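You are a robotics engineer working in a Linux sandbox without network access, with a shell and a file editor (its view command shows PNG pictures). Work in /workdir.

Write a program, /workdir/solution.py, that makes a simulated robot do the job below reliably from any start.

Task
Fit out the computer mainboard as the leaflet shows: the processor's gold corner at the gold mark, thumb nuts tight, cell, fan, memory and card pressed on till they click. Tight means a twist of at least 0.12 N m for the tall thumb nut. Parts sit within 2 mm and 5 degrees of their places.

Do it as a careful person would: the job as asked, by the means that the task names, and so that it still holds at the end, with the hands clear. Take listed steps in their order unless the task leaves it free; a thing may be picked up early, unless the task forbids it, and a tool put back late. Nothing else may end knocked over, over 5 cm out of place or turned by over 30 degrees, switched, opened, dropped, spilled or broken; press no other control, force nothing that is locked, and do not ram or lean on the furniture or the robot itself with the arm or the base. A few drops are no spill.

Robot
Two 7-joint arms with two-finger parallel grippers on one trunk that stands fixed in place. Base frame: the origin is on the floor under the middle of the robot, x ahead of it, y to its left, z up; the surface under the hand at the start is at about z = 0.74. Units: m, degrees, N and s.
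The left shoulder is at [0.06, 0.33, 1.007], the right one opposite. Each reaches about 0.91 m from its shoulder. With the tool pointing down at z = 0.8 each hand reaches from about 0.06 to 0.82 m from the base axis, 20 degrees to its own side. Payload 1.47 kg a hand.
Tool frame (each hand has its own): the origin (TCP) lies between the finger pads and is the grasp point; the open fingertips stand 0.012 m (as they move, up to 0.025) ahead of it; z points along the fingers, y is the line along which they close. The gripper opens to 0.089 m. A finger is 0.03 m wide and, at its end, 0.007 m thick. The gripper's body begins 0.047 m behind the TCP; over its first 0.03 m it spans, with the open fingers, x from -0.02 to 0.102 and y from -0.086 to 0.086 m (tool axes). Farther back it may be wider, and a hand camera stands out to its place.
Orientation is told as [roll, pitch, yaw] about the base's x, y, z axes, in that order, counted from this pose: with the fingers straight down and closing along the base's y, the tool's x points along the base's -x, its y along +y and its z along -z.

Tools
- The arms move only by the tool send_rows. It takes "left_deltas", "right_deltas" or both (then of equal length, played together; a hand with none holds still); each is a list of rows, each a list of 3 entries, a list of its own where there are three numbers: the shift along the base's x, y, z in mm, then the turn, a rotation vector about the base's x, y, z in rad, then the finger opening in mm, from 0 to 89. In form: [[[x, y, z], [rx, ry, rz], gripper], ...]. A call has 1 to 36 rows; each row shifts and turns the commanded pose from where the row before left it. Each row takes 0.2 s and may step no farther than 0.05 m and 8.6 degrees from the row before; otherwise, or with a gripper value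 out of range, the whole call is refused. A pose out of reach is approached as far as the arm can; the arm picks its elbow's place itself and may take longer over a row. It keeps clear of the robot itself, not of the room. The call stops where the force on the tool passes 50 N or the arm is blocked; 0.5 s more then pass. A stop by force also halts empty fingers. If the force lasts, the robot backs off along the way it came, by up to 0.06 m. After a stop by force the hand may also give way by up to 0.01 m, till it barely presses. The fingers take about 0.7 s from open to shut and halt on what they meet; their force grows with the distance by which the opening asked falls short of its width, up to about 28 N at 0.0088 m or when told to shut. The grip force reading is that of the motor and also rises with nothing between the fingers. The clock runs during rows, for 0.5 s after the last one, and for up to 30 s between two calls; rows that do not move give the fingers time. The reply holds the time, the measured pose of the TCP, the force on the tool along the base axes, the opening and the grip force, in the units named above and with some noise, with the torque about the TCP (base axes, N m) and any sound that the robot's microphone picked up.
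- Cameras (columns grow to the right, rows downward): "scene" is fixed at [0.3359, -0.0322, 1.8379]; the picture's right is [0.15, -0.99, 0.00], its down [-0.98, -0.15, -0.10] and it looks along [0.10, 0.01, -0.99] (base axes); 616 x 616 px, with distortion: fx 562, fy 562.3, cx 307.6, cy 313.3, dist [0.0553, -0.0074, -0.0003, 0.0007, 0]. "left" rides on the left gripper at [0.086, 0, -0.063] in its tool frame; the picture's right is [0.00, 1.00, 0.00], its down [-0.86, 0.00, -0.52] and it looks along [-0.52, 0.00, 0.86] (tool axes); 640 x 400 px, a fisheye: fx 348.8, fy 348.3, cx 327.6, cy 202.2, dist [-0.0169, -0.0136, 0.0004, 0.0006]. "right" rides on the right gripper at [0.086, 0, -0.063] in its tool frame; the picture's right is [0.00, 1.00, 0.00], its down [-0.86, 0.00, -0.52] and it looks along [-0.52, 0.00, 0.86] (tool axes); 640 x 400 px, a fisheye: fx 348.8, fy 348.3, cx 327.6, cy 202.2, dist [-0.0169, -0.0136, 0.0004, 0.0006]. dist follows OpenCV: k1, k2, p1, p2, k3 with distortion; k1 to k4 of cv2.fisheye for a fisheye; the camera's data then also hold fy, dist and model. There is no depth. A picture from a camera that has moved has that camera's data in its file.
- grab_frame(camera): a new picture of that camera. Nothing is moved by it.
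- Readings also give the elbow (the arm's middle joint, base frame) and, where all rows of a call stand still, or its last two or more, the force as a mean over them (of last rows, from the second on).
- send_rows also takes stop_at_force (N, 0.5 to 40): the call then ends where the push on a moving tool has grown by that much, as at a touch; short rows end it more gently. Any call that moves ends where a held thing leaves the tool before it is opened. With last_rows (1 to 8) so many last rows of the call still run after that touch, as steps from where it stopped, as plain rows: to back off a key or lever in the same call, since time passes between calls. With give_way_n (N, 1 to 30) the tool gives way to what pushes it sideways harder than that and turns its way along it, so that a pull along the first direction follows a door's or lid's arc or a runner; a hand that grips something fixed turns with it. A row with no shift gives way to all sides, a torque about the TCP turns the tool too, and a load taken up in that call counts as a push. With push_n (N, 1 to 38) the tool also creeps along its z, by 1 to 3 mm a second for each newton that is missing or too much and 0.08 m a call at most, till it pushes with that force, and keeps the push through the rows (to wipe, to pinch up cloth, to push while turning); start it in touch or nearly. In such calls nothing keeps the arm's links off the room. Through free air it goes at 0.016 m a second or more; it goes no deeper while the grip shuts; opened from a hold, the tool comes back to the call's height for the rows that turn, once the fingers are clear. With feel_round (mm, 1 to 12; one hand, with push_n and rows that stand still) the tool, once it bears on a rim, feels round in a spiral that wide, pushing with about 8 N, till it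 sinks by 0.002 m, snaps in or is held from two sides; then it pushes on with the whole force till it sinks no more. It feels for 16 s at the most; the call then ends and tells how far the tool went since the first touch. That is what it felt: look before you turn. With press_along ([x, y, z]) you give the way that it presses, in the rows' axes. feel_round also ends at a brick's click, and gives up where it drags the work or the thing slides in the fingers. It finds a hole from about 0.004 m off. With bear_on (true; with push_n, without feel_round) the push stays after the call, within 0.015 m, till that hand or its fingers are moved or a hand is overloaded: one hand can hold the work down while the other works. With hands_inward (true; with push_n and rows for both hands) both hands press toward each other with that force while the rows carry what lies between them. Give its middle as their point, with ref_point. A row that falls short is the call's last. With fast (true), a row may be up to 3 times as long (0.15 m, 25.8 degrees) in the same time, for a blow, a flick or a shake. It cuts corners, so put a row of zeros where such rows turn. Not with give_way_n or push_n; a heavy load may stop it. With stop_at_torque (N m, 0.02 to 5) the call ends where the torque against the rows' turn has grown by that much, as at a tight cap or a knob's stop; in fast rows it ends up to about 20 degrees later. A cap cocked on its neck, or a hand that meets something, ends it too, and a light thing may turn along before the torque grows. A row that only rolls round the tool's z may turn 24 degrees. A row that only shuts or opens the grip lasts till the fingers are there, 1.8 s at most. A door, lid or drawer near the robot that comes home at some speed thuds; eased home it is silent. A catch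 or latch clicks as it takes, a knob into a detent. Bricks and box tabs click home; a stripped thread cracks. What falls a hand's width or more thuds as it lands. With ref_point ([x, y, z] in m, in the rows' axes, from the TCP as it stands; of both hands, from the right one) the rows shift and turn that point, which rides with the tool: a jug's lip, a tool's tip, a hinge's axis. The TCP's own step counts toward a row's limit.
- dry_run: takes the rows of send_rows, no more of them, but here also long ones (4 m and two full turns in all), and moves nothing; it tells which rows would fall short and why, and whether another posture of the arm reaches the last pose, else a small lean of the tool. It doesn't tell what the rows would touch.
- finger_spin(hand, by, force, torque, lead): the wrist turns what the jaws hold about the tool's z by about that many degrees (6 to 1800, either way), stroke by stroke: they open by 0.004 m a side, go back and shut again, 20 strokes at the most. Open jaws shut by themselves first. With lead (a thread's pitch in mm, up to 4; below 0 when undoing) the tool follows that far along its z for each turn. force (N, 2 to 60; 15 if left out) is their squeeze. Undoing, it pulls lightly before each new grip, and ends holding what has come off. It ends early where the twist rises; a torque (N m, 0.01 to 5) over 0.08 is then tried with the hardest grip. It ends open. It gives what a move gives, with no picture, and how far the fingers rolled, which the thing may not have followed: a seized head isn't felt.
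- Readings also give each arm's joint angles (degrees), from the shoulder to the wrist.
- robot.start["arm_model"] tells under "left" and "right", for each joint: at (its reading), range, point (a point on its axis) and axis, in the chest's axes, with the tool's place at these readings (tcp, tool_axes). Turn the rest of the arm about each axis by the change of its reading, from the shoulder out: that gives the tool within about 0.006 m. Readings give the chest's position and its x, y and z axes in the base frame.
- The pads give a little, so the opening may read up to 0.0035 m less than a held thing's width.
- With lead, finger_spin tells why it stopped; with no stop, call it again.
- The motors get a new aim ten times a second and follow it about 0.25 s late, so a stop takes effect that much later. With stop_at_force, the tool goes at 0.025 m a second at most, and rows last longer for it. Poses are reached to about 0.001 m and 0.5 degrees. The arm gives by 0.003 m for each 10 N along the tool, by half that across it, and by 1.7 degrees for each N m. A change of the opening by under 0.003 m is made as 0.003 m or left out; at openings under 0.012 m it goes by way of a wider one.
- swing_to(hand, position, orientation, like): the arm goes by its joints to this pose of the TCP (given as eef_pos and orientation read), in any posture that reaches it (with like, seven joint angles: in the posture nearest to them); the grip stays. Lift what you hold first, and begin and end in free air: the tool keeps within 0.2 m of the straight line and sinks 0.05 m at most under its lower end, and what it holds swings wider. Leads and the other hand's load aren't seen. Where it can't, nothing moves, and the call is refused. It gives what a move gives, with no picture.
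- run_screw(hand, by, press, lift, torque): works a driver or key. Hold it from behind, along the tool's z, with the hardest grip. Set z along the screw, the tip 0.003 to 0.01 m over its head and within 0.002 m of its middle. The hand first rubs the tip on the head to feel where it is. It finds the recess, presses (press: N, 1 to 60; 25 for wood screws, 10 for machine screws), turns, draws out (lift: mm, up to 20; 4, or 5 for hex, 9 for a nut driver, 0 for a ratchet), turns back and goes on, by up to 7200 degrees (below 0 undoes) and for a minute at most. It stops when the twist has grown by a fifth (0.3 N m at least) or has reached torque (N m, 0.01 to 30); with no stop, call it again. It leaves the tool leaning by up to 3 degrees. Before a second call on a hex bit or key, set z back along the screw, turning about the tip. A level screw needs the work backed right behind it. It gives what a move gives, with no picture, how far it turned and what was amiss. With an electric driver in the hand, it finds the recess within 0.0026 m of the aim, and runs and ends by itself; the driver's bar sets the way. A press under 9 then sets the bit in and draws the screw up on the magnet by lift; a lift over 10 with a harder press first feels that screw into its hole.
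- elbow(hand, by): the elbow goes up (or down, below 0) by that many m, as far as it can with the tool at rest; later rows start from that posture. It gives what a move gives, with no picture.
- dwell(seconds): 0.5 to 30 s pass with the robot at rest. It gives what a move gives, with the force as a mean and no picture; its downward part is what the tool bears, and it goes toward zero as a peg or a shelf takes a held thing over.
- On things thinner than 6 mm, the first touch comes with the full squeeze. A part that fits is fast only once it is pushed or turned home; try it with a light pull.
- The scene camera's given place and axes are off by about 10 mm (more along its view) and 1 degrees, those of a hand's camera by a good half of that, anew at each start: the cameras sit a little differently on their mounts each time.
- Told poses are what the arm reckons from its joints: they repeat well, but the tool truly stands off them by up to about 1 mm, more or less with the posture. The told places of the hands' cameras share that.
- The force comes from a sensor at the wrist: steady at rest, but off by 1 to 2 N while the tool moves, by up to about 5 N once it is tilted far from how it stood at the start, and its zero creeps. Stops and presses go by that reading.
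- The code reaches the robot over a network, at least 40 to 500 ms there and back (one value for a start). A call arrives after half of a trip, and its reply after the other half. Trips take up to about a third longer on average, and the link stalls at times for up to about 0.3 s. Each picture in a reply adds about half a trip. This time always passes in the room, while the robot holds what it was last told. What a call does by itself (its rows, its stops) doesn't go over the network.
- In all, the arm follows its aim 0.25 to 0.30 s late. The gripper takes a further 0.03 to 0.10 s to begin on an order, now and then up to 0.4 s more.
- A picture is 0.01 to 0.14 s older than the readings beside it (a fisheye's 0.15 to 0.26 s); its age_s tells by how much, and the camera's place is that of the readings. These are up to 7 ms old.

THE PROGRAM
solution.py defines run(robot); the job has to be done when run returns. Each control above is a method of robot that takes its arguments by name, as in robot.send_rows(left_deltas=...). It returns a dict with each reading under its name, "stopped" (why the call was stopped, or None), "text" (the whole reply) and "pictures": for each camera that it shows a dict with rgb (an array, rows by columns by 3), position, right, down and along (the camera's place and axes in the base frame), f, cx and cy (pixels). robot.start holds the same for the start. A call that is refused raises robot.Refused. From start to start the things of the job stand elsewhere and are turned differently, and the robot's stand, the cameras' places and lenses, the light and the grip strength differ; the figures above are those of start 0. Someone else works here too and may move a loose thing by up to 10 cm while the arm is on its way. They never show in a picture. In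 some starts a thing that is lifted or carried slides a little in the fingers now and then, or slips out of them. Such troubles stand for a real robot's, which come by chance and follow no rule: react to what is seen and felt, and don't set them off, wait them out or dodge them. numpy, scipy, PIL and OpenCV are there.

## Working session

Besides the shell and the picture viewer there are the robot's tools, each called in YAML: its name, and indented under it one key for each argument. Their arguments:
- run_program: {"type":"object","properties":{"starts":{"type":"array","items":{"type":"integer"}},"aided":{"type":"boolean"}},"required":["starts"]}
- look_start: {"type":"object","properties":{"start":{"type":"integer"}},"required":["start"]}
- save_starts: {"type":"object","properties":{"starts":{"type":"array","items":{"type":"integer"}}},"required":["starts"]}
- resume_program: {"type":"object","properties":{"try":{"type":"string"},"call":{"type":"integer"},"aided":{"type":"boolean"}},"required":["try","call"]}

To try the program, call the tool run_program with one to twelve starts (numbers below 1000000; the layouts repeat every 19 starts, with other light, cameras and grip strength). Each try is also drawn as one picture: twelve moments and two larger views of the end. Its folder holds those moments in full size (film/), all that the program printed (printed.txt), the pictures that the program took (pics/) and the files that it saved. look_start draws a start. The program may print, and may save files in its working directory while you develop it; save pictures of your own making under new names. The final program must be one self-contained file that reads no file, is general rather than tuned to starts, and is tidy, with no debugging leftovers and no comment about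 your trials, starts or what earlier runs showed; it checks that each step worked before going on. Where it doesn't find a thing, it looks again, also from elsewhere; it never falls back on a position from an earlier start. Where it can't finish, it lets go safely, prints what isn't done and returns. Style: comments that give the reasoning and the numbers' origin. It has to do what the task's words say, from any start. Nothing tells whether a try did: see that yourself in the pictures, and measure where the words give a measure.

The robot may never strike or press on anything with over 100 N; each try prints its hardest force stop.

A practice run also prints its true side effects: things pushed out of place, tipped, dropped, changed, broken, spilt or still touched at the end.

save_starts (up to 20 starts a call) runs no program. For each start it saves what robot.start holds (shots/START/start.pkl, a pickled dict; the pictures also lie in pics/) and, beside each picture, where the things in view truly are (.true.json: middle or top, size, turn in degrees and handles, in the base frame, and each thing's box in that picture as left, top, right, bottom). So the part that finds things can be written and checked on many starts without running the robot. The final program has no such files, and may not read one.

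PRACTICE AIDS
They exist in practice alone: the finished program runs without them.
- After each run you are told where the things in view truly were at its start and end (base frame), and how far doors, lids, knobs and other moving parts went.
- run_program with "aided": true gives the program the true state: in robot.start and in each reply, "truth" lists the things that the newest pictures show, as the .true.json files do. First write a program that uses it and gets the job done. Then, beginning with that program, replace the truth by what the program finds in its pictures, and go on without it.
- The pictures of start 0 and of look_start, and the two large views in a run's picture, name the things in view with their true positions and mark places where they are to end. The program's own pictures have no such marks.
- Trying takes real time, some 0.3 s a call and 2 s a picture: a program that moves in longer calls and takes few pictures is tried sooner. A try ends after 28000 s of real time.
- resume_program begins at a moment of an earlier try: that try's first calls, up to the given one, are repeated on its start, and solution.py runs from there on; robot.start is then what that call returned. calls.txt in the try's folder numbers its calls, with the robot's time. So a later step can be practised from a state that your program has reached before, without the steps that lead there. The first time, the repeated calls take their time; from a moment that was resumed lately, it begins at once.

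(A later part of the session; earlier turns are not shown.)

```bash
cd /workdir && cat src/45_calibrate.py src/50_search.py src/60_grips.py
```

```text
# ---------------------------------------------------------------------------
# Finding the board, and calibrating the hand cameras on it
# ---------------------------------------------------------------------------

LOOKING_DOWN = 31.0  # the lean at which a hand camera looks straight down


def overhead(x, y, z, yaw=0.0):
    """The tool's pose that has the camera here, looking straight down."""
    axes = hand(yaw, LOOKING_DOWN)
    return shift(*(np.array([x, y, z]) - place_of(axes @ STATED_MOUNT))) @ axes


def board_in(view):
    """The board's pose as this picture alone tells it, or None. It is the largest green thing."""
    grid = lattice(250, 950, -450, 550, 3)
    colours, shown = view.plan(at_height(grid, TABLE_Z + TRAY))
    green = shown & (colours @ GREEN > 0.06 * (colours.mean(-1) + 20))
    green = cv2.morphologyEx(green.astype(np.uint8), cv2.MORPH_CLOSE, np.ones((7, 7), np.uint8))
    count, labels, sizes, _ = cv2.connectedComponentsWithStats(green)
    if count < 2:
        return None
    middle, _, angle = cv2.minAreaRect(grid[labels == 1 + sizes[1:, 4].argmax()].astype(np.float32))
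    fits = [refine(BOARD, [view], shift(*middle, TABLE_Z + TRAY) @ turn(z=angle + 90 * quarter), [8, 8, 15, 1, 1, 4],
                   (12, 8, 5, 3, 2)) for quarter in range(4)]
    pose, agreement = max(fits, key=lambda fit: fit[1])
    return pose if agreement > 0.45 else None


def board_near(view, pose, radius):
    """The board's pose in a picture whose camera may be off by this radius, or None."""
    offsets = lattice(-radius, radius, -radius, radius, 2).reshape(-1, 2)
    best = offsets[np.argsort(-sweep(BOARD, view, pose, offsets, 2.5))[[0, 4, 12]]]
    fits = [refine(BOARD, [view], shift(*offset) @ pose, [4, 4, 8, 1, 1, 2], (10, 6, 4, 3, 2)) for offset in best]
    pose, agreement = max(fits, key=lambda fit: fit[1])
    return pose if agreement > 0.45 else None


def hand_and_eye(sightings, board):
    """The mount and the board's level pose that explain these pairs of a tool pose and the
    board's pose in the camera's frame."""
    corners = at_height(np.array(square(0, 0, 80), float), 0.0)

    def misses(x):
        mount, pose = STATED_MOUNT @ step(x[:6]), board @ step([*x[6:9], 0, 0, x[9]])
        return np.concatenate([(apply(tool @ mount @ seen, corners) - apply(pose, corners)).ravel()
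                               for tool, seen in sightings] + [x[:3] / 8, x[3:6] / 0.8])

    x = least_squares(misses, np.zeros(10), loss='soft_l1').x
    return STATED_MOUNT @ step(x[:6]), board @ step([*x[6:9], 0, 0, x[9]])


def polish(camera, views, board):
    """Fits the camera's mount and the board's place on the table to the edges in all these pictures."""
    mount = camera.mount

    def level(x):
        return board @ step([*x[6:9], 0, 0, x[9]])

    sightings = [(view, BOARD, lambda x, tool=view.tool: inv(tool @ mount @ step(x[:6])) @ level(x)) for view in views]
    x, counts = adjust(sightings, [3, 3, 3, 0.5, 0.5, 0.5, 3, 3, 0, 1], (6, 4, 3, 2))
    camera.mount = mount @ step(x[:6])
    return level(x), share(counts)


def levelled(board):
    """The board's pose, put flat on the table."""
    return shift(*board[:2, 3], TABLE_Z + TRAY) @ turn(z=yaw_of(board))


def colour_balance(views, board):
    """The gains that make the rim of the board's steel tray the slightly bluish grey that it is."""
    rim = [place for along in range(-90, 91, 6) for side in (-102, 102) for place in ((along, side), (side, along))]
    rim = apply(board, at_height(np.array(rim, float), -9.0))
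    colour = np.median(np.concatenate([view.colours(rim) for view in views]), 0)
    return np.float32(colour.mean() / colour * [0.98, 0.99, 1.03])


def bare_spots(views, board):
    """Places on the table before the board, those with the plainest surroundings first."""
    grid = at_height(lattice(-260, -100, -140, 140, 2) + board[:2, 3], TABLE_Z)
    clutter = np.inf
    for view in views:
        colours, shown = view.plan(grid)
        edges = norm(cv2.morphologyEx(colours, cv2.MORPH_GRADIENT, np.ones((3, 3))), axis=-1)
        edges = np.where(shown, edges, 1000).astype(np.float32)
        clutter = np.minimum(clutter, cv2.dilate(edges, np.ones((33, 33)), borderValue=1000))
    return grid[::8, ::8].reshape(-1, 3)[np.argsort(clutter[::8, ::8].ravel())]


# ---------------------------------------------------------------------------
# Finding things
# ---------------------------------------------------------------------------


class Rest:
    """A way for a thing to lie. The pose counts from the support under the thing's middle, and
    it may be turned by any of the yaws. A thing that can be propped up tilts by about the wobble."""

    def __init__(self, pose=np.eye(4), yaws=(0, 360), wobble=0.3):
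        self.pose, self.yaws, self.wobble = pose, yaws, wobble


ROUND = (0, 1)


class Kind:
    """What one sort of thing looks like. It is sought where its hue (weights and least value)
    or, without one, any edge shows densely within the window (mm). The slack (mm) sets how
    finely. A turn by the symmetry about its z leaves it as it was; round things get 15 degrees."""

    def __init__(self, name, shape, rests, symmetry, slack, window, hue=None, density=0.1):
        self.name, self.shape, self.rests, self.slack = name, shape, rests, slack
        self.symmetry, self.window, self.hue, self.density = symmetry, window, hue, density
        self.turns = np.array([turn(z=angle) for angle in range(0, 360, symmetry)])
        corners = np.concatenate(shape.boxes)
        self.middle = (corners.min(0) + corners.max(0)) / 2
        edges = apply(rests[0].pose, shape.pieces[:, 0])
        self.radius, self.height = max(norm(edges[:, :2], axis=1)), np.median(edges[:, 2])

    def aligned(self, pose, like):
        """Of the poses that look the same as this one, the nearest to the other."""
        between = pose[:3, :3].T @ like[:3, :3]
        angle = np.degrees(np.arctan2(between[1, 0] - between[0, 1], between[0, 0] + between[1, 1]))
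        return pose @ turn(z=angle if self.symmetry <= 15 else self.symmetry * round(angle / self.symmetry))


class Thing:
    def __init__(self, kind, pose, rest=None, counts=(0, 0)):
        self.kind, self.pose, self.rest = kind, pose, rest or kind.rests[0]
        visible, matching = counts
        self.share, self.evidence = matching / max(visible, 1), matching - BY_CHANCE * visible

    @property
    def middle(self):
        return apply(self.pose, self.kind.middle)

    @property
    def solids(self):
        return solids(self.pose, self.kind.shape.boxes)

    def overlaps(self, others):
        return bool(others) and gaps(self.solids, np.concatenate([other.solids for other in others]), 0).min() < -2.5


BY_CHANCE = 0.33  # the share of a wrong outline that may meet edges all the same
NUT_LYING = shift(z=7.5) @ turn(y=83.6) @ shift(z=-22.5)  # on its tip and the rim of its knob
CARD_FACE_UP = shift(0, 31, 1.5) @ turn(x=90)
CARD_FACE_DOWN = shift(0, -31, 10.7) @ turn(y=4.8) @ turn(x=-90)  # on its bracket and its cooler

MAINBOARD = Kind('mainboard', BOARD, [Rest(shift(z=TRAY))], 360, 5, 60, (GREEN, 0.1))
LEAFLET = Kind('leaflet', leaflet_shape(), [Rest(LEAFLET_LEAN, (-15, 15))], 360, 5, 30)
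PEG_MAT = Kind('peg mat', peg_mat_shape(), [Rest()], 360, 8, 60, (-GOLD, -0.08), 0.4)
CLIP_MAT = Kind('clip mat', clip_mat_shape(), [Rest(yaws=(0, 180))], 180, 8, 60, (-GOLD, -0.08), 0.4)
MATS = PEG_MAT, CLIP_MAT
PROCESSOR = Kind('processor', processor_shape(), [Rest()], 360, 2.5, 45, (GREEN, 0.12))
CELL = Kind('cell', cell_shape(), [Rest(yaws=ROUND)], 15, 1.5, 24, density=0.2)
SPACER = Kind('spacer', spacer_shape(), [Rest(yaws=ROUND)], 15, 1.3, 12, density=0.3)
SINK = Kind('heat sink', sink_shape(), [Rest(yaws=(0, 180))], 180, 3, 50, density=0.45)
NUT = Kind('thumb nut', nut_shape(), [Rest(NUT_LYING, wobble=6), Rest(yaws=ROUND, wobble=2)], 15, 2.3, 18, density=0.3)
FAN = Kind('fan', fan_shape(), [Rest(yaws=(0, 90))], 90, 3, 25, (BLUE, 0.25))
STICK = Kind('memory stick', stick_shape(), [Rest(wobble=3)], 360, 3, 25, (RED, 0.5))
CARD = Kind('card', card_shape(), [Rest(CARD_FACE_UP, wobble=5), Rest(CARD_FACE_DOWN, wobble=5)], 360, 3.5, 35, (BLUE, 0.25))


SIDEWAYS = 240  # farther to the side of a camera, things are too small and too much hidden


def promising(kind, view, centre, radius, z):
    """The places round the centre where this picture may show the middle of such a thing."""
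    pitch, eye = 1.5 * kind.slack, view.pose[:2, 3]
    if norm(centre - eye) > radius + SIDEWAYS:
        return np.zeros((0, 2))
    low = np.maximum(centre - radius, eye - SIDEWAYS) - kind.window
    high = np.minimum(centre + radius, eye + SIDEWAYS) + kind.window
    grid = lattice(low[0], high[0], low[1], high[1], pitch)
    colours, shown = view.plan(at_height(grid, z + kind.height))
    level = colours.mean(-1) + 20
    if kind.hue is None:
        cue = norm(cv2.morphologyEx(colours, cv2.MORPH_GRADIENT, np.ones((3, 3))), axis=-1) > 0.2 * level
    else:
        cue = colours @ kind.hue[0] > kind.hue[1] * level
    cue &= cv2.erode(np.uint8(shown), np.ones((3, 3))) > 0
    window = int(kind.window / pitch) | 1
    dense = cv2.blur(np.float32(cue), (window, window)) > kind.density
    return grid[(dense | (radius < 15)) & shown & (norm(grid - centre, axis=-1) <= radius) & (norm(grid - eye, axis=-1) <= SIDEWAYS)]


def guesses(kind, view, places, floor):
    """Rough poses of such a thing at some of these places, each with its score."""
    tiles = np.floor(places / np.clip(1.8 * kind.radius, 15, 100))
    for tile in np.unique(tiles, axis=0):
        here = places[(tiles == tile).all(1)]
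        middle = here.mean(0)
        support = shift(*middle, floor(middle))
        for rest in kind.rests:
            for yaw in np.arange(*rest.yaws, np.degrees(1.7 * kind.slack / kind.radius)):
                pose = support @ turn(z=yaw) @ rest.pose
                scores = sweep(kind.shape, view, pose, here - middle, kind.slack)
                yield scores.max(), Thing(kind, shift(*(here[scores.argmax()] - middle)) @ pose, rest)


def fitted_to(views, guess, floor):
    """The thing whose edges fit these pictures best, near the guess, or None."""
    kind, rest = guess.kind, guess.rest
    pose = guess.pose @ inv(rest.pose)
    foot = place_of(pose)
    eyes = sorted((v for v in views if v.shows(apply(inv(v.pose), foot), fingers=False)),
                  key=lambda view: norm(place_of(view.pose) - foot))[:3]
    if not eyes:
        return None
    # The guess slides along the line of sight onto the support that is really under it.
    sight = foot - place_of(eyes[0].pose)
    pose = shift(*sight * (floor(foot) - foot[2]) / sight[2]) @ pose
    lift = 0.6 + 0.4 * rest.wobble
    pose, _ = refine(kind.shape, eyes, pose @ rest.pose, [8, 8, lift, rest.wobble, rest.wobble, 10],
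                     (int(4 + 2 * kind.slack), 5, 3, 2))
    visible, matching = np.sum([matches(view, kind.shape, inv(view.pose) @ pose) for view in eyes], 0)
    # A few edges match anywhere, so at least two thirds of one whole outline are asked for.
    visible = max(visible, 0.67 * len(kind.shape.seen_from(apply(inv(pose), place_of(eyes[0].pose)))))
    return Thing(kind, pose, rest, (visible, matching)) if matching > BY_CHANCE * visible else None


def search(kind, views, floor, known, centre, radius):
    """The best match of this kind round the centre, clear of the known things, or None."""
    taken = [thing for thing in known if thing.kind not in MATS or kind in MATS]
    views = [view.without(taken) for view in views]
    rough = []
    for view in views:
        rough += guesses(kind, view, promising(kind, view, centre[:2], radius, floor(centre)), floor)
    tried = []
    for _, guess in sorted(rough, key=lambda scored: -scored[0])[:200]:
        if len(tried) < 10 and not any(alike(guess, other) for other in tried) and not guess.overlaps(taken):
            tried.append(guess)

    def best(candidates):
        fits = (fitted_to(views, guess, floor) for guess in candidates)
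        return max((fit for fit in fits if fit and not fit.overlaps(taken)), key=lambda fit: fit.evidence, default=None)

    # A fit can catch on a highlight or a shadow, so it is begun again from all round.
    found = best(tried)
    if found:
        nudges = 0.8 * kind.slack * circle(0, 0, 1, 6)
        found = best([found] + [Thing(kind, shift(*nudge) @ found.pose, found.rest) for nudge in nudges]) or found
    return found


def alike(a, b):
    return a.rest is b.rest and norm(a.middle - b.middle) < 3 * a.kind.slack and apart(a.pose, b.pose)[1] < 20




# ---------------------------------------------------------------------------
# Ways to hold the parts
# ---------------------------------------------------------------------------


def gripper(opening, width=None):
    """The hand as boxes in the tool's frame, for all openings between these two."""
    width = opening if width is None else width
    tip, inner, outer = max(tip_z(opening), tip_z(width)), width / 2, opening / 2
    finger = [box(-16, 16, inner, outer + 7, tip - 6, tip), box(-16, 16, inner, outer + 14, tip - 48, tip - 6),
              box(-20, 20, inner, outer + 45, -65, -25)]
    body = [box(-20, 20, -52, 52, -65, -47), box(-38, 38, -52, 52, -130, -65), box(30, 106, -22, 22, -130, -47),
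            box(-45, 45, -45, 45, -290, -130)]
    return finger + [opposite(b) for b in finger] + body


# What a grip is good for: fitting the part, offering it to the other hand, or only shifting it.
FIT, OFFER, SHIFT = range(3)


class Grip:
    """The tool's pose in a part's frame. The jaws come in open by the play beyond the part's
    width. With feel, the fingertips go down till they touch, as there is little to take."""

    def __init__(self, pose, width, play, use, cost, feel):
        self.pose, self.width, self.play, self.use, self.cost, self.feel = pose, width, play, use, cost, feel
        self.open, self.release = width + play, width + min(play, 7)
        self.shut = max(width - 10, 0)  # 8.8 mm short of the width gives the full force


def pinches(frame, yaws, leans, width, rise, play=12, use=FIT, cost=0.0, feel=False):
    """Grips from above the frame, with the lowest corner of the pads at the height of its origin.
    Leaning lengthens the arm's reach, but the pads then overlap the part, which rises above their
    corner, only in a wedge. That wedge's centre is put over the origin."""
    for yaw, lean in itertools.product(yaws, leans):
        ahead = np.clip(rise / 3 / np.tan(np.radians(lean + 1e-3)), 4, 15)
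        pose = frame @ turn(z=yaw) @ shift(x=-ahead) @ hand(0, lean) @ shift(15, 0, -tip_z(width))
        yield Grip(pose, width, play, use, cost + lean / 6, feel)


LEANS = 0, 8, 16, 24, 32, 40
ALONG_X, ALONG_Y, ALL_ROUND = (0, 180), (90, 270), (0, 90, 180, 270)
NUT_SIDE, CARD_FACE, CARD_BACK = turn(y=-90), turn(x=-90), turn(x=90)
GRIPS = {
    # By its lid, with the fingertips on the green rim, so that they stay clear of the socket.
    PROCESSOR: [*pinches(shift(z=1.7), ALL_ROUND, LEANS[:3], 30.2, 2.7, play=4, feel=True)],
    CELL: [*pinches(shift(z=0.5), [0], LEANS[:2], 20, 2.7)],
    SPACER: [*pinches(shift(z=5), [0], LEANS, 12, 7), *pinches(shift(z=8), [0], LEANS[:2], 12, 4, play=6, cost=4)],
    SINK: [*pinches(shift(z=16), (0, 90), LEANS[:4], 55.5, 17, play=14)],
    # The knob is taken above the heat sink's pins. A lying nut is taken by its shaft, or failing
    # that by its knob or end to end, to be laid down at a better place.
    NUT: [*pinches(shift(z=35.5), [0], LEANS[:4], 17.7, 9.5, play=8.5),
          *pinches(shift(z=10) @ NUT_SIDE @ shift(z=-3.8), ALONG_X, LEANS, 9.8, 8.7, 16, OFFER, feel=True),
          *pinches(shift(z=16) @ NUT_SIDE @ shift(z=-3.8), ALONG_X, LEANS, 9.8, 8.7, 12, OFFER, 1, feel=True),
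          *pinches(shift(z=39) @ NUT_SIDE @ shift(z=-4), ALONG_X, LEANS, 17.7, 12, 12, SHIFT),
          *pinches(shift(z=22.5) @ NUT_SIDE @ shift(z=-2.5), ALONG_Y, LEANS, 45, 7, 14, SHIFT)],
    FAN: [*pinches(shift(z=3), [0], LEANS[:4], 55.8, 12, play=16)],
    # Only the thin ends of the fingers fit between two sticks on the board.
    STICK: [*pinches(shift(z=25), ALONG_Y, LEANS[:4], 6.8, 8.5, play=14),
            *pinches(shift(z=28), ALONG_Y, LEANS[:4], 6.8, 5.5, play=14, cost=0.5)],
    # The card is fitted by its cooler and picked up by its port or, face down, by its edges.
    CARD: [*pinches(shift(8.3, 3.85, 35), ALONG_X, LEANS[:3], 9.3, 13, play=16),
           *pinches(shift(-47.6, 2.8, 30.6) @ CARD_FACE, ALONG_Y, LEANS[:4], 19.4, 11, 12, OFFER),
           *pinches(shift(-39, 4, 30.6) @ CARD_FACE, ALONG_X, LEANS[:1], 17.1, 9, 12, OFFER, 2),
           *pinches(shift(8.3, 3, 34.2) @ CARD_FACE, ALONG_X, LEANS[:4], 27.9, 5.5, 12, SHIFT),
           *pinches(shift(8.3, 3.2, 34.2) @ CARD_FACE, ALONG_Y, LEANS[:4], 35.8, 5.3, 10, SHIFT),
           *pinches(shift(-38, 4.5, 26.2) @ CARD_BACK, ALONG_X, LEANS[:1], 52.4, 5, 14, OFFER)],
}
# The shut fingers, set on top of the cell.
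FINGERTIPS = [*pinches(shift(z=3.2), [0], LEANS[:3], 0, 0.1, play=0)]
```

```bash
cd /workdir && cat src/70_plan.py devrun.py rec.py lg solution.py dev.py
```

```text
# ---------------------------------------------------------------------------
# What is where, and how a part gets to its place
# ---------------------------------------------------------------------------

HOVER = 45.0  # from this high over a grip, the camera sees the part past the fingertips


class Scene:
    def __init__(self):
        self.board = None
        self.things = []  # all that lies about
        self.mounted = []  # the kind of each fitted part, and its pose on the board

    def fitted(self):
        return [Thing(kind, self.board @ place) for kind, place in self.mounted]

    def known(self, but=None):
        if self.board is None:
            return []
        return [Thing(MAINBOARD, self.board), *self.fitted(), *(thing for thing in self.things if thing is not but)]

    def loose(self, kind):
        return [thing for thing in self.things if thing.kind is kind]

    def solids(self, but=None):
        table = solids(shift(z=TABLE_Z), [box(-2000, 2000, -2000, 2000, -1000, 0)])
        return np.concatenate([table, *(thing.solids for thing in self.known(but))])

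    def floor(self, place):
        """The height of the table, mat or pedestal at this place. Pegs and clips carry nothing."""
        z = TABLE_Z
        for mat in (thing for thing in self.things if thing.kind in MATS):
            x, y, _ = apply(inv(mat.pose), [*place[:2], TABLE_Z])
            for low, high in mat.kind.shape.boxes:
                if min((high - low)[:2]) > 11 and low[0] - 2 < x < high[0] + 2 and low[1] - 2 < y < high[1] + 2:
                    z = max(z, TABLE_Z + high[2])
        return z


def effort(arm, tools, boxes, obstacles):
    """How awkward each of these tool poses is for work from above; infinite where impossible."""
    cost = np.full(len(tools), np.inf)
    upright = np.flatnonzero((tools[:, 2, 2] < -0.65) & (np.abs(tools[:, 2, 1]) < 0.25))
    if not len(upright):
        return cost
    tools = tools[upright]
    # The arm also has to come in from above, and to have some reach left for corrections.
    above = tools.copy()
    above[:, :3, 3] += 6 * unit((tools[:, :3, 3] - arm.chain.shoulder) * [1, 1, 0]) + HOVER * UP
    joints = arm.chain.solve([tools, above]).reshape(2, -1, 7)
    stretched = np.maximum(40 - joints[..., 3].min(0), 0) / 15
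    wound_up = np.maximum(np.abs(joints[0, :, 6]) - 100, 0) / 50
    room = gaps(solids(tools, boxes), obstacles, 4).min(1)
    tight = np.sum((4 - room) ** 2, 1) / 4
    # The wrist keeps clear of the other arm, and of whatever may stand beside the table.
    wrists = tools[:, :2, 3] - 250 * tools[:, :2, 2]
    barred = (room.min(1) < 0) | (np.abs(wrists[:, 1]) > np.maximum(np.abs(tools[:, 1, 3]), 350) + 20)
    for name, parking in PARKING.items():
        barred |= (name != arm.name) & (norm(wrists - parking[:2, 3], axis=1) < 220)
    cost[upright] = np.where(barred | np.isnan(stretched), np.inf, stretched + wound_up + tight + 15 * np.abs(tools[:, 2, 1]))
    return cost


def choices(arms, kind, poses, grips, obstacles, releasing=False):
    """For each arm and grip that can do it, the least effort to hold a part at one of these
    poses, and that pose, turned by whichever of the part's symmetries suits."""
    poses = (np.array(poses)[:, None] @ kind.turns).reshape(-1, 4, 4)
    best = {}
    for arm, grip in itertools.product(arms, grips):
        cost = effort(arm, poses @ grip.pose, gripper(grip.release if releasing else grip.open, grip.width), obstacles)
        if np.isfinite(cost.min()):
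            best[arm, grip] = cost.min() + grip.cost, poses[cost.argmin()]
    return best


def meeting(giver, offer, taker, hold, kind, obstacles):
    """The effort of the easiest hand-over, and the part's pose at it as the giver's grip and as
    the taker's counts it. The tools lean equally to both sides, each towards its own arm."""
    holds = kind.turns @ hold.pose
    between = gaps(solids(holds, gripper(hold.open, hold.width)), solids(offer.pose, gripper(offer.open, offer.width)), 10)
    room = between.min((1, 2))
    best = np.inf, None, None
    if room.max() < 2:
        return best
    own, other = offer.pose[:3, 2], holds[:, :3, 2]
    down, across = unit(own + other), unit(own - other) * (1 if giver.name == 'right' else -1)
    upright = np.tile(np.eye(4), (len(holds), 1, 1))
    upright[:, :3, :3] = np.stack([np.cross(across, -down), across, -down], 1)
    upright[:, :3, 3] = -np.einsum('nij,nj->ni', upright[:, :3, :3], (holds[:, :3, 3] + place_of(offer.pose)) / 2)
    # Before the board's near edge both arms reach well, and nothing would fall on the board.
    for extra, (x, z, yaw) in enumerate(itertools.product((420, 470), (850, 900), (0, 25, -25))):
        poses = shift(x, 0, z) @ turn(z=yaw) @ upright
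        cost = np.where(room < 2, np.inf, (10 - room) / 4 + extra / 10)
        for arm, tools, grip in (giver, poses @ offer.pose, offer), (taker, poses @ holds, hold):
            joints = arm.chain.solve([tools, tools @ shift(z=-80)]).reshape(2, -1, 7)
            cost += np.nan_to_num(np.maximum(np.abs(joints[..., 6]).max(0) - 100, 0) / 50, nan=np.inf)
            cost[gaps(solids(tools, gripper(grip.open)), obstacles).min((1, 2)) < 20] = np.inf
        if cost.min() < best[0]:
            best = cost.min(), poses[cost.argmin()], poses[cost.argmin()] @ kind.turns[cost.argmin()]
        if best[0] < (10 - room.max()) / 4 + 1:
            break
    return best


class Plan:
    """A part is taken at the start by an arm with a grip, perhaps handed over, and put down at
    the goal: its place on the board if the plan is final, else a better place on the table."""

    def __init__(self, cost, arm, grip, start, goal, handover=None, final=True):
        self.cost, self.arm, self.grip, self.start, self.goal = cost, arm, grip, start, goal
        self.handover, self.final = handover, final


def direct_plan(kind, takes, puts, obstacles):
    """The easiest plan that joins one of the ways to take a part to one of those to fit it."""
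    best = Plan(np.inf, *[None] * 4)
    for (arm, grip), (cost, start) in sorted(takes.items(), key=lambda item: item[1][0]):
        for (other, hold), (more, goal) in sorted(puts.items(), key=lambda item: item[1][0]):
            if cost + more >= best.cost:
                break
            if other is arm and hold is grip:
                best = Plan(cost + more, arm, grip, start, goal)
            elif other is not arm and grip.use == OFFER:
                passing, given, taken = meeting(arm, grip, other, hold, kind, obstacles)
                if cost + more + passing < best.cost:
                    best = Plan(cost + more + passing, arm, grip, start, goal, (other, hold, given, taken))
    return best


def free_spots(scene, but):
    """Places on the table within easy reach of both arms, those with the most room first."""
    spots = at_height(lattice(340, 560, -240, 240, 20).reshape(-1, 2), TABLE_Z)
    probes = solids([shift(*spot) for spot in spots], [box(-1, 1, -1, 1, 1, 3)])
    room = gaps(probes, scene.solids(but)[1:], 90).min((1, 2))
    return spots[np.argsort(norm(spots[:, :2] - (440, 0), axis=1) / 20 - room)]


def resting_place(scene, arm):
    """A pose in which the arm can lay down what it holds: as it lay before, or else on its foot."""
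    kind, spot = arm.load.kind, shift(*free_spots(scene, None)[0])
    for rest in [rest.pose for rest in kind.rests] + [np.eye(4)]:
        poses = np.array([spot @ turn(z=yaw) @ rest @ turned for yaw in range(0, 360, 30) for turned in kind.turns])
        cost = effort(arm, shift(z=3) @ poses @ inv(arm.load.pose), gripper(arm.grip.open, arm.grip.width), scene.solids())
        if np.isfinite(cost.min()):
            break
    return poses[cost.argmin()]


DETOUR = 8.0  # the effort that putting a part down and taking it anew is worth


def plan_for(scene, arms, thing, places):
    """The easiest plan to get this part to one of these places on the board, or None."""
    kind, obstacles = thing.kind, scene.solids(but=thing)
    grips = GRIPS[kind]
    takes = choices(arms, kind, [thing.pose], grips, obstacles)
    puts = choices(arms, kind, scene.board @ places, [grip for grip in grips if grip.use == FIT], obstacles, True)
    best = direct_plan(kind, takes, puts, obstacles)
    if kind is not STICK:  # it wouldn't stand on the table
        spot = shift(*free_spots(scene, thing)[0])
        for (arm, grip), (cost, start) in sorted(takes.items(), key=lambda item: item[1][0])[:3]:
            if cost + DETOUR >= best.cost:
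                break
            # The part keeps the side up that it has.
            lying = spot @ thing.rest.pose @ inv(thing.pose) @ start
            for yaw in range(0, 360, 45):
                goal = spot @ turn(z=yaw) @ inv(spot) @ lying
                down = effort(arm, np.array([shift(z=0.5) @ goal @ grip.pose]), gripper(grip.open, grip.width), obstacles)[0]
                if cost + down + DETOUR < best.cost:
                    onward = direct_plan(kind, choices(arms, kind, [goal], grips, obstacles), puts, obstacles)
                    if cost + down + onward.cost + DETOUR < best.cost:
                        best = Plan(cost + down + onward.cost + DETOUR, arm, grip, start, goal, final=False)
    return best if np.isfinite(best.cost) else None


"""Development wrapper: runs the concatenated sources with logging."""
import os
os.environ['OMP_NUM_THREADS']='1'; os.environ['OPENBLAS_NUM_THREADS']='1'
import glob,sys,types,pickle,time,traceback,functools
import numpy as np, cv2
cv2.setNumThreads(1)
np.set_printoptions(precision=1,suppress=True,linewidth=200)
SRC=''.join(open(f).read() for f in sorted(glob.glob('/workdir/src/*.py')))
open('snapshot.py','w').write(SRC)
M=types.ModuleType('main'); sys.modules['main']=M; exec(compile(SRC,os.path.abspath('snapshot.py'),'exec'),M.__dict__)
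from main import *
from rec import Rec,log
NAMES={PROCESSOR:'processor',CELL:'coin cell',SPACER:'nylon spacer',SINK:'finned heat sink',NUT:'tall thumb nut',FAN:'square fan',STICK:'memory stick',CARD:'network card'}
S=types.SimpleNamespace(r=None,job=None,last=None,stack=[],views=[])
def ps(p): return '%s yaw %.1f tilt %.1f'%(place_of(p).round(1),yaw_of(p),tilt_of(p))
def tr(thing):
    T=[t for t in S.r.truth or [] if t['name']==NAMES.get(thing.kind)]
    if not T: return ''
    t=min(T,key=lambda t:norm(np.multiply(t['centre'],1000)-thing.middle))
    return ' TRUE-mid %s tilt %s yaw %s'%((np.multiply(t['centre'],1000)-thing.middle).round(1),t.get('tilt'),t.get('yaw'))
def ts(t): return 'None' if t is None else '%s %s share %.2f ev %.0f rest %d'%(t.kind.name,ps(t.pose),t.share,t.evidence,t.kind.rests.index(t.rest))+tr(t)
def gname(kind,g): return 'g%d(w%.0f c%.1f)'%(GRIPS[kind].index(g),g.width,g.cost)
def wrap(owner,name,before=None,after=None):
    f=getattr(owner,name)
    @functools.wraps(f)
    def g(*a,**k):
        S.stack.append(name); t=time.process_time()
        try:
            if before: before(*a,**k)
            r=f(*a,**k)
        finally: S.stack.pop()
        S.cpu=time.process_time()-t
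        if after: after(r,*a,**k)
        return r
    setattr(owner,name,g)
def keep(r,*a,**k): S.last=r
def seen(v,arm):
    j=S.job
    S.views.append(dict(n=S.r.n,arm=arm.name,tool=v.tool,pose=arm.pose,opening=v.opening,mount=arm.camera.mount,balance=arm.camera.balance,stack=list(S.stack),truth=S.r.truth,focus=v.focus,centre=v.centre,dist=v.dist,
        board=j.scene.board,loads={a.name:(a.load.kind.name,a.load.pose,GRIPS[a.load.kind].index(a.grip),a.pose) for a in j.arms if a.load},
        things=[(t.kind.name,t.pose,t.kind.rests.index(t.rest)) for t in j.scene.things],mounted=[(k.name,p) for k,p in j.scene.mounted]))
    with open('views.pkl','ab') as f: pickle.dump(S.views.pop(),f)
wrap(M,'adjust',after=keep); wrap(Arm,'look',after=seen)
wrap(M,'polish',after=lambda r,c,*a:log('@ polish',ps(r[0]),'%.2f'%r[1],place_of(inv(STATED_MOUNT)@c.mount)))
wrap(Job,'touch_table',after=lambda r,*a:log('@ table %.2f'%r))
wrap(Job,'calibrate',before=lambda j,a:log('@ calibrate',a.name))
wrap(Job,'find',after=lambda r,j,k,*a:log('@ find',k.name if r is None else '',ts(r),'%.0fs'%S.cpu))
wrap(Job,'survey',before=lambda j,p:log('@ survey',len(p)))
wrap(Job,'seek',before=lambda j,t:log('@ seek',t.kind.name,t.middle))
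def chosen(r,j,kind):
    t,p=r; log('@ PLAN',kind.name,t.middle,p.arm.name,gname(kind,p.grip),'> '+gname(kind,p.handover[1]) if p.handover else '','' if p.final else 'STAGE','cost %.1f'%p.cost,'to',place_of(inv(j.scene.board)@p.goal),'%.0fs'%S.cpu,time.strftime('%H:%M:%S'))
wrap(Job,'choose',after=chosen)
wrap(Job,'examine',after=lambda r,j,a,t,h:log('@ examine',ts(r),'moved',None if r is None else r.middle-t.middle))
def boarded(r,j,a):
    log('@ board',ps(j.scene.board),'%.2f of %d'%(share(S.last[1]),S.last[1][0][0]),S.last[0])
wrap(Job,'sight_board',after=boarded)
wrap(Job,'sight_load',after=lambda r,j,a,v:log('@ load',S.last[0],' '.join('%d/%d'%(m,n) for n,m in S.last[1]),'foot',place_of(inv(j.scene.board)@a.held.pose),tr(a.held)))
wrap(Arm,'take_hold',after=lambda r,a,t,g:log('@ hold',r,'%.1f of %.1f'%(a.opening,g.width),place_of(a.load.pose@g.pose) if r else ''))
def foot(a): return ps(inv(S.job.scene.board)@a.held.pose) if a.load else ''
wrap(Arm,'press',before=lambda a:log('@ press from',foot(a)),after=lambda r,a:log('@ pressed',r,foot(a)))
wrap(Arm,'release',before=lambda a,o:log('@ release',foot(a)))
wrap(Arm,'steer',after=lambda r,a,p,**k:log('@ lowered',r,foot(a)) if 'insert' in S.stack and k.get('stop_at_force') else None)
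wrap(Job,'stroke_for',after=lambda r,j,n:log('@ stroke',r[0].name,gname(NUT,r[1]),len(r[2])))
wrap(Job,'in_place',after=lambda r,j,a,k,p:log('@ IN PLACE',k.name,r,S.last[0],'%d/%d'%tuple(S.last[1][0][::-1]),tr(Thing(k,j.scene.board@p))))
wrap(Job,'recover',before=lambda j,s:log('@ SETBACK',s))
for n in ('pick_up','hand_over','put_down','insert','press_cell','tighten'): wrap(Job,n,before=lambda *a,n=n:log('@',n))
init=Job.__init__
def new(j,robot): S.job=j; init(j,robot)
Job.__init__=new
def run(robot):
    S.r=Rec(robot); t=time.time(); pickle.dump({k:v for k,v in robot.start.items() if k!='pictures'},open('start.pkl','wb'))
    try: M.run(S.r)
    except Exception: log('@ CRASH',traceback.format_exc()); print(traceback.format_exc()[-600:])
    log('@ END left:',{k.name:len(f) for k,f in S.job.free.items() if f},'calls',S.r.n,'%.0f s wall, %.0f s cpu'%(time.time()-t,time.process_time()))
import pickle,numpy as np,time
def log(*a):
    with open('log.txt','a') as f: print(*a,file=f)
class Rec:
    """logs the calls of a development run"""
    def __init__(s,robot):
        s.r=robot; s.Refused=robot.Refused; s.start=dict(robot.start); s.n=0; s.pics=0; s.truth=robot.start.get('truth')
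        if 'arm_model' not in s.start:
            st=pickle.load(open('/workdir/shots/0/start.pkl','rb')); s.start['arm_model']=st['arm_model']; log('no arm model')
    def __getattr__(s,k):
        f=getattr(s.r,k)
        def call(**kw):
            s.n+=1; t=time.time()
            try: r=f(**kw)
            except s.Refused as e: log('#%d'%s.n,k,'REFUSED',e); raise
            if r.get('truth'): s.truth=r['truth']
            if k=='grab_frame': log('#%d'%s.n,'pic',kw['camera']); return r
            n=kw.get('hand') or ('left' if 'left_deltas' in kw else 'right'); rows=kw.get(n+'_deltas')
            arg={a:b for a,b in kw.items() if 'deltas' not in a and a not in('hand','position','orientation','like')}
            what='%d rows %s %.0fdeg g%.1f'%(len(rows),np.round(np.sum([x[0] for x in rows],0),1),np.degrees(np.linalg.norm(np.sum([x[1] for x in rows],0))),rows[-1][2]) if rows else ''
            extra=[l for l in r['text'].split('\n') if l and not l.startswith(('left_','right_','chest','clock','stops so','left joints','right joints'))]
            extra=[l.replace('the force on the tool changed by as much as was asked','FORCE').split('; the commanded pose')[0] for l in extra]
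            if n+'_eef_pos' in r:
                log('#%d t=%.0f'%(s.n,r['clock']),n[0].upper(),k[:5],what,arg or '','->',np.round(np.array(r[n+'_eef_pos'])*1000,1).tolist(),r[n+'_orientation'],'F',r[n+'_ft_force'],'T',r[n+'_wrist_torque'],'o%.1f'%(r[n+'_opening']*1000),r[n+'_finger_force'],'q',np.round(r[n+'_joint angles']).astype(int).tolist(),extra or '','(%.1fs)'%(time.time()-t))
            else: log('#%d'%s.n,k,extra)
            return r
        return call
#!/bin/bash
# lg run[_startN] [from] [to]
r=${1%%_*}; s=${1#*_}; [ "$s" = "$1" ] && s='*'
f=$(ls -d /workdir/runs/$(printf %03d $r)_start$s | head -1)/log.txt
grep -v '^#[0-9]* pic' $f | sed -e 's/send_ //; s/ rows / /; s/, /,/g; s/([0-9.]*s)$//; s/ t=[0-9]*//; s/stop_at_force/F/; s/ 0deg//; s/  */ /g; s/\[ /[/g; s/ \]/]/g' | sed -e "${NOQ:-s/ q \[[^]]*\]//}" | grep -E "${G:-.}" | cut -c1-${W:-220} | sed -n "${2:-1},${3:-\$}p"
import sys; sys.path.insert(0,'/workdir')
from devrun import run
import glob,pickle,sys,copy,time
src=''.join(open(f).read() for f in sorted(glob.glob('/workdir/src/*.py')))
open('/workdir/main.py','w').write(src)
sys.path.insert(0,'/workdir')
from main import *
import main
from PIL import Image
np.set_printoptions(precision=2,suppress=True,linewidth=170)
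def save(path,im): Image.fromarray(np.ascontiguousarray(np.clip(im,0,255).astype(np.uint8))).save(path)
def tile(ims,cols):
    h=max(i.shape[0] for i in ims); w=max(i.shape[1] for i in ims)
    W=np.zeros((h*((len(ims)+cols-1)//cols),w*cols,3),np.uint8)
    for j,i in enumerate(ims):
        if i.ndim==2: i=np.dstack([i]*3)
        W[(j//cols)*h:(j//cols)*h+i.shape[0],(j%cols)*w:(j%cols)*w+i.shape[1]]=np.clip(i,0,255)
    return W
def draw(view,items,scale=2,crop=None,size=None,label=''):
    """items: (shape,pose) in base frame; green=match, red=miss"""
    pts=[];res=[]
    for shape,pose in items:
        pieces,px,nr=view.outline(shape,inv(view.pose)@pose)
        if not len(pieces): continue
        off,st=view.edges_near(pieces,px,nr,2); ok=np.clip(st/CLEAR_EDGE-0.5,0,1)*np.clip(2-1.4*np.abs(off),0,1)>0.5
        res.append((px,nr,ok)); pts.append(px)
    x0,y0,x1,y1=0,0,640,400
    if crop is not None and pts:
        P=np.vstack(pts); c=(P.min(0)+P.max(0))/2; h=max((P.max(0)-P.min(0)).max()/2+crop,20)
        x0,y0,x1,y1=int(c[0]-h),int(c[1]-h),int(c[0]-h)+int(2*h),int(c[1]-h)+int(2*h)
    if size: scale=size/(x1-x0)
    M=np.array([[scale,0,-x0*scale],[0,scale,-y0*scale]],float)
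    im=cv2.warpAffine(view.raw,M,(int((x1-x0)*scale),int((y1-y0)*scale)),flags=cv2.INTER_CUBIC)
    for px,nr,ok in res:
        for p,n,o in zip(px,nr,ok):
            q=(p-[x0,y0])*scale; t=n[::-1]*[1,-1]*1.5
            cv2.line(im,tuple(np.int32((q-t)*16)),tuple(np.int32((q+t)*16)),(0,255,0) if o else (255,0,255),1,cv2.LINE_AA,4)
    cv2.putText(im,label,(3,14),0,0.45,(255,255,0))
    return im
from scipy.optimize import least_squares
def fitdims(make,p0,vp,reaches=(4,3,2,2),sig=2.0,fixed=()):
    """make(p)->Shape with constant piece count; vp: list of (view, pose)"""
    p=np.array(p0,float); p0=p.copy(); n0=len(make(p).pieces)
    for reach in reaches:
        S=make(p); base=S.pieces[:,0].copy(); J=[]
        for i in range(len(p)):
            for e in (0.01,-0.01):
                q=p.copy(); q[i]+=e; T=make(q)
                if len(T.pieces)==len(base): break
            J.append((T.pieces[:,0]-base)/e)
        J=np.array(J); key={tuple(pc.ravel()):i for i,pc in enumerate(S.pieces)}
        F=[]
        for v,pose in vp:
            rel=inv(v.pose)@pose; pc,px,nr=v.outline(S,rel)
            if not len(pc): continue
            off,st=v.edges_near(pc,px,nr,reach); ok=st>CLEAR_EDGE; idx=np.array([key[tuple(a.ravel())] for a in pc])[ok]
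            F.append((v,rel,idx,(px+off[:,None]*nr)[ok],nr[ok]))
        def f(d):
            P=base+np.einsum('i,inj->nj',d,J)
            return np.concatenate([np.sum((v.pixels(apply(rel,P[idx]))-e)*nr,1) for v,rel,idx,e,nr in F]+[(p+d-p0)/np.where(np.isin(np.arange(len(p)),fixed),0.001,sig)*0.3])
        r=least_squares(f,np.zeros(len(p)),loss='cauchy',f_scale=0.4); p=p+r.x
    return p,np.median(np.abs(r.fun)),len(r.fun)
def ortho(view,pose,x0,x1,y0,y1,res=0.25,grid=10,label=''):
    """plane z=0 of pose; x right, y up"""
    u,w=np.meshgrid(np.arange(x0,x1,res),np.arange(y1,y0,-res))
    P=apply(inv(view.pose)@pose,np.stack([u,w,0*u],-1)); px=view.pixels(P).astype(np.float32)
    im=cv2.remap(view.raw,px[...,0],px[...,1],cv2.INTER_CUBIC)
    if grid:
        for x in np.arange(np.ceil(x0/grid)*grid,x1,grid):
            for y in np.arange(np.ceil(y0/grid)*grid,y1,grid):
                c=(int(round((x-x0)/res)),int(round((y1-y)/res))); cv2.drawMarker(im,c,(255,0,255) if x and y else (0,255,255),cv2.MARKER_CROSS,4)
    cv2.putText(im,label,(3,14),0,0.45,(255,255,0))
    return im
def zsweep(views,pose,x,y,r,z0,z1,dz=0.2):
    best=[]
    for z in np.arange(z0,z1,dz):
        ps=[ortho(v,pose@shift(z=z),x-r,x+r,y-r,y+r,0.3,0).astype(float) for v in views]
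        ps=[p-p.mean((0,1)) for p in ps]; ps=np.array([p.ravel()/norm(p) for p in ps]); n=len(ps)
        best.append((round(((ps@ps.T).sum()-n)/(n*n-n),2),round(z,1)))
    m=max(b[0] for b in best)
    return m,round(np.mean([b[1] for b in best if b[0]==m]),1)
```

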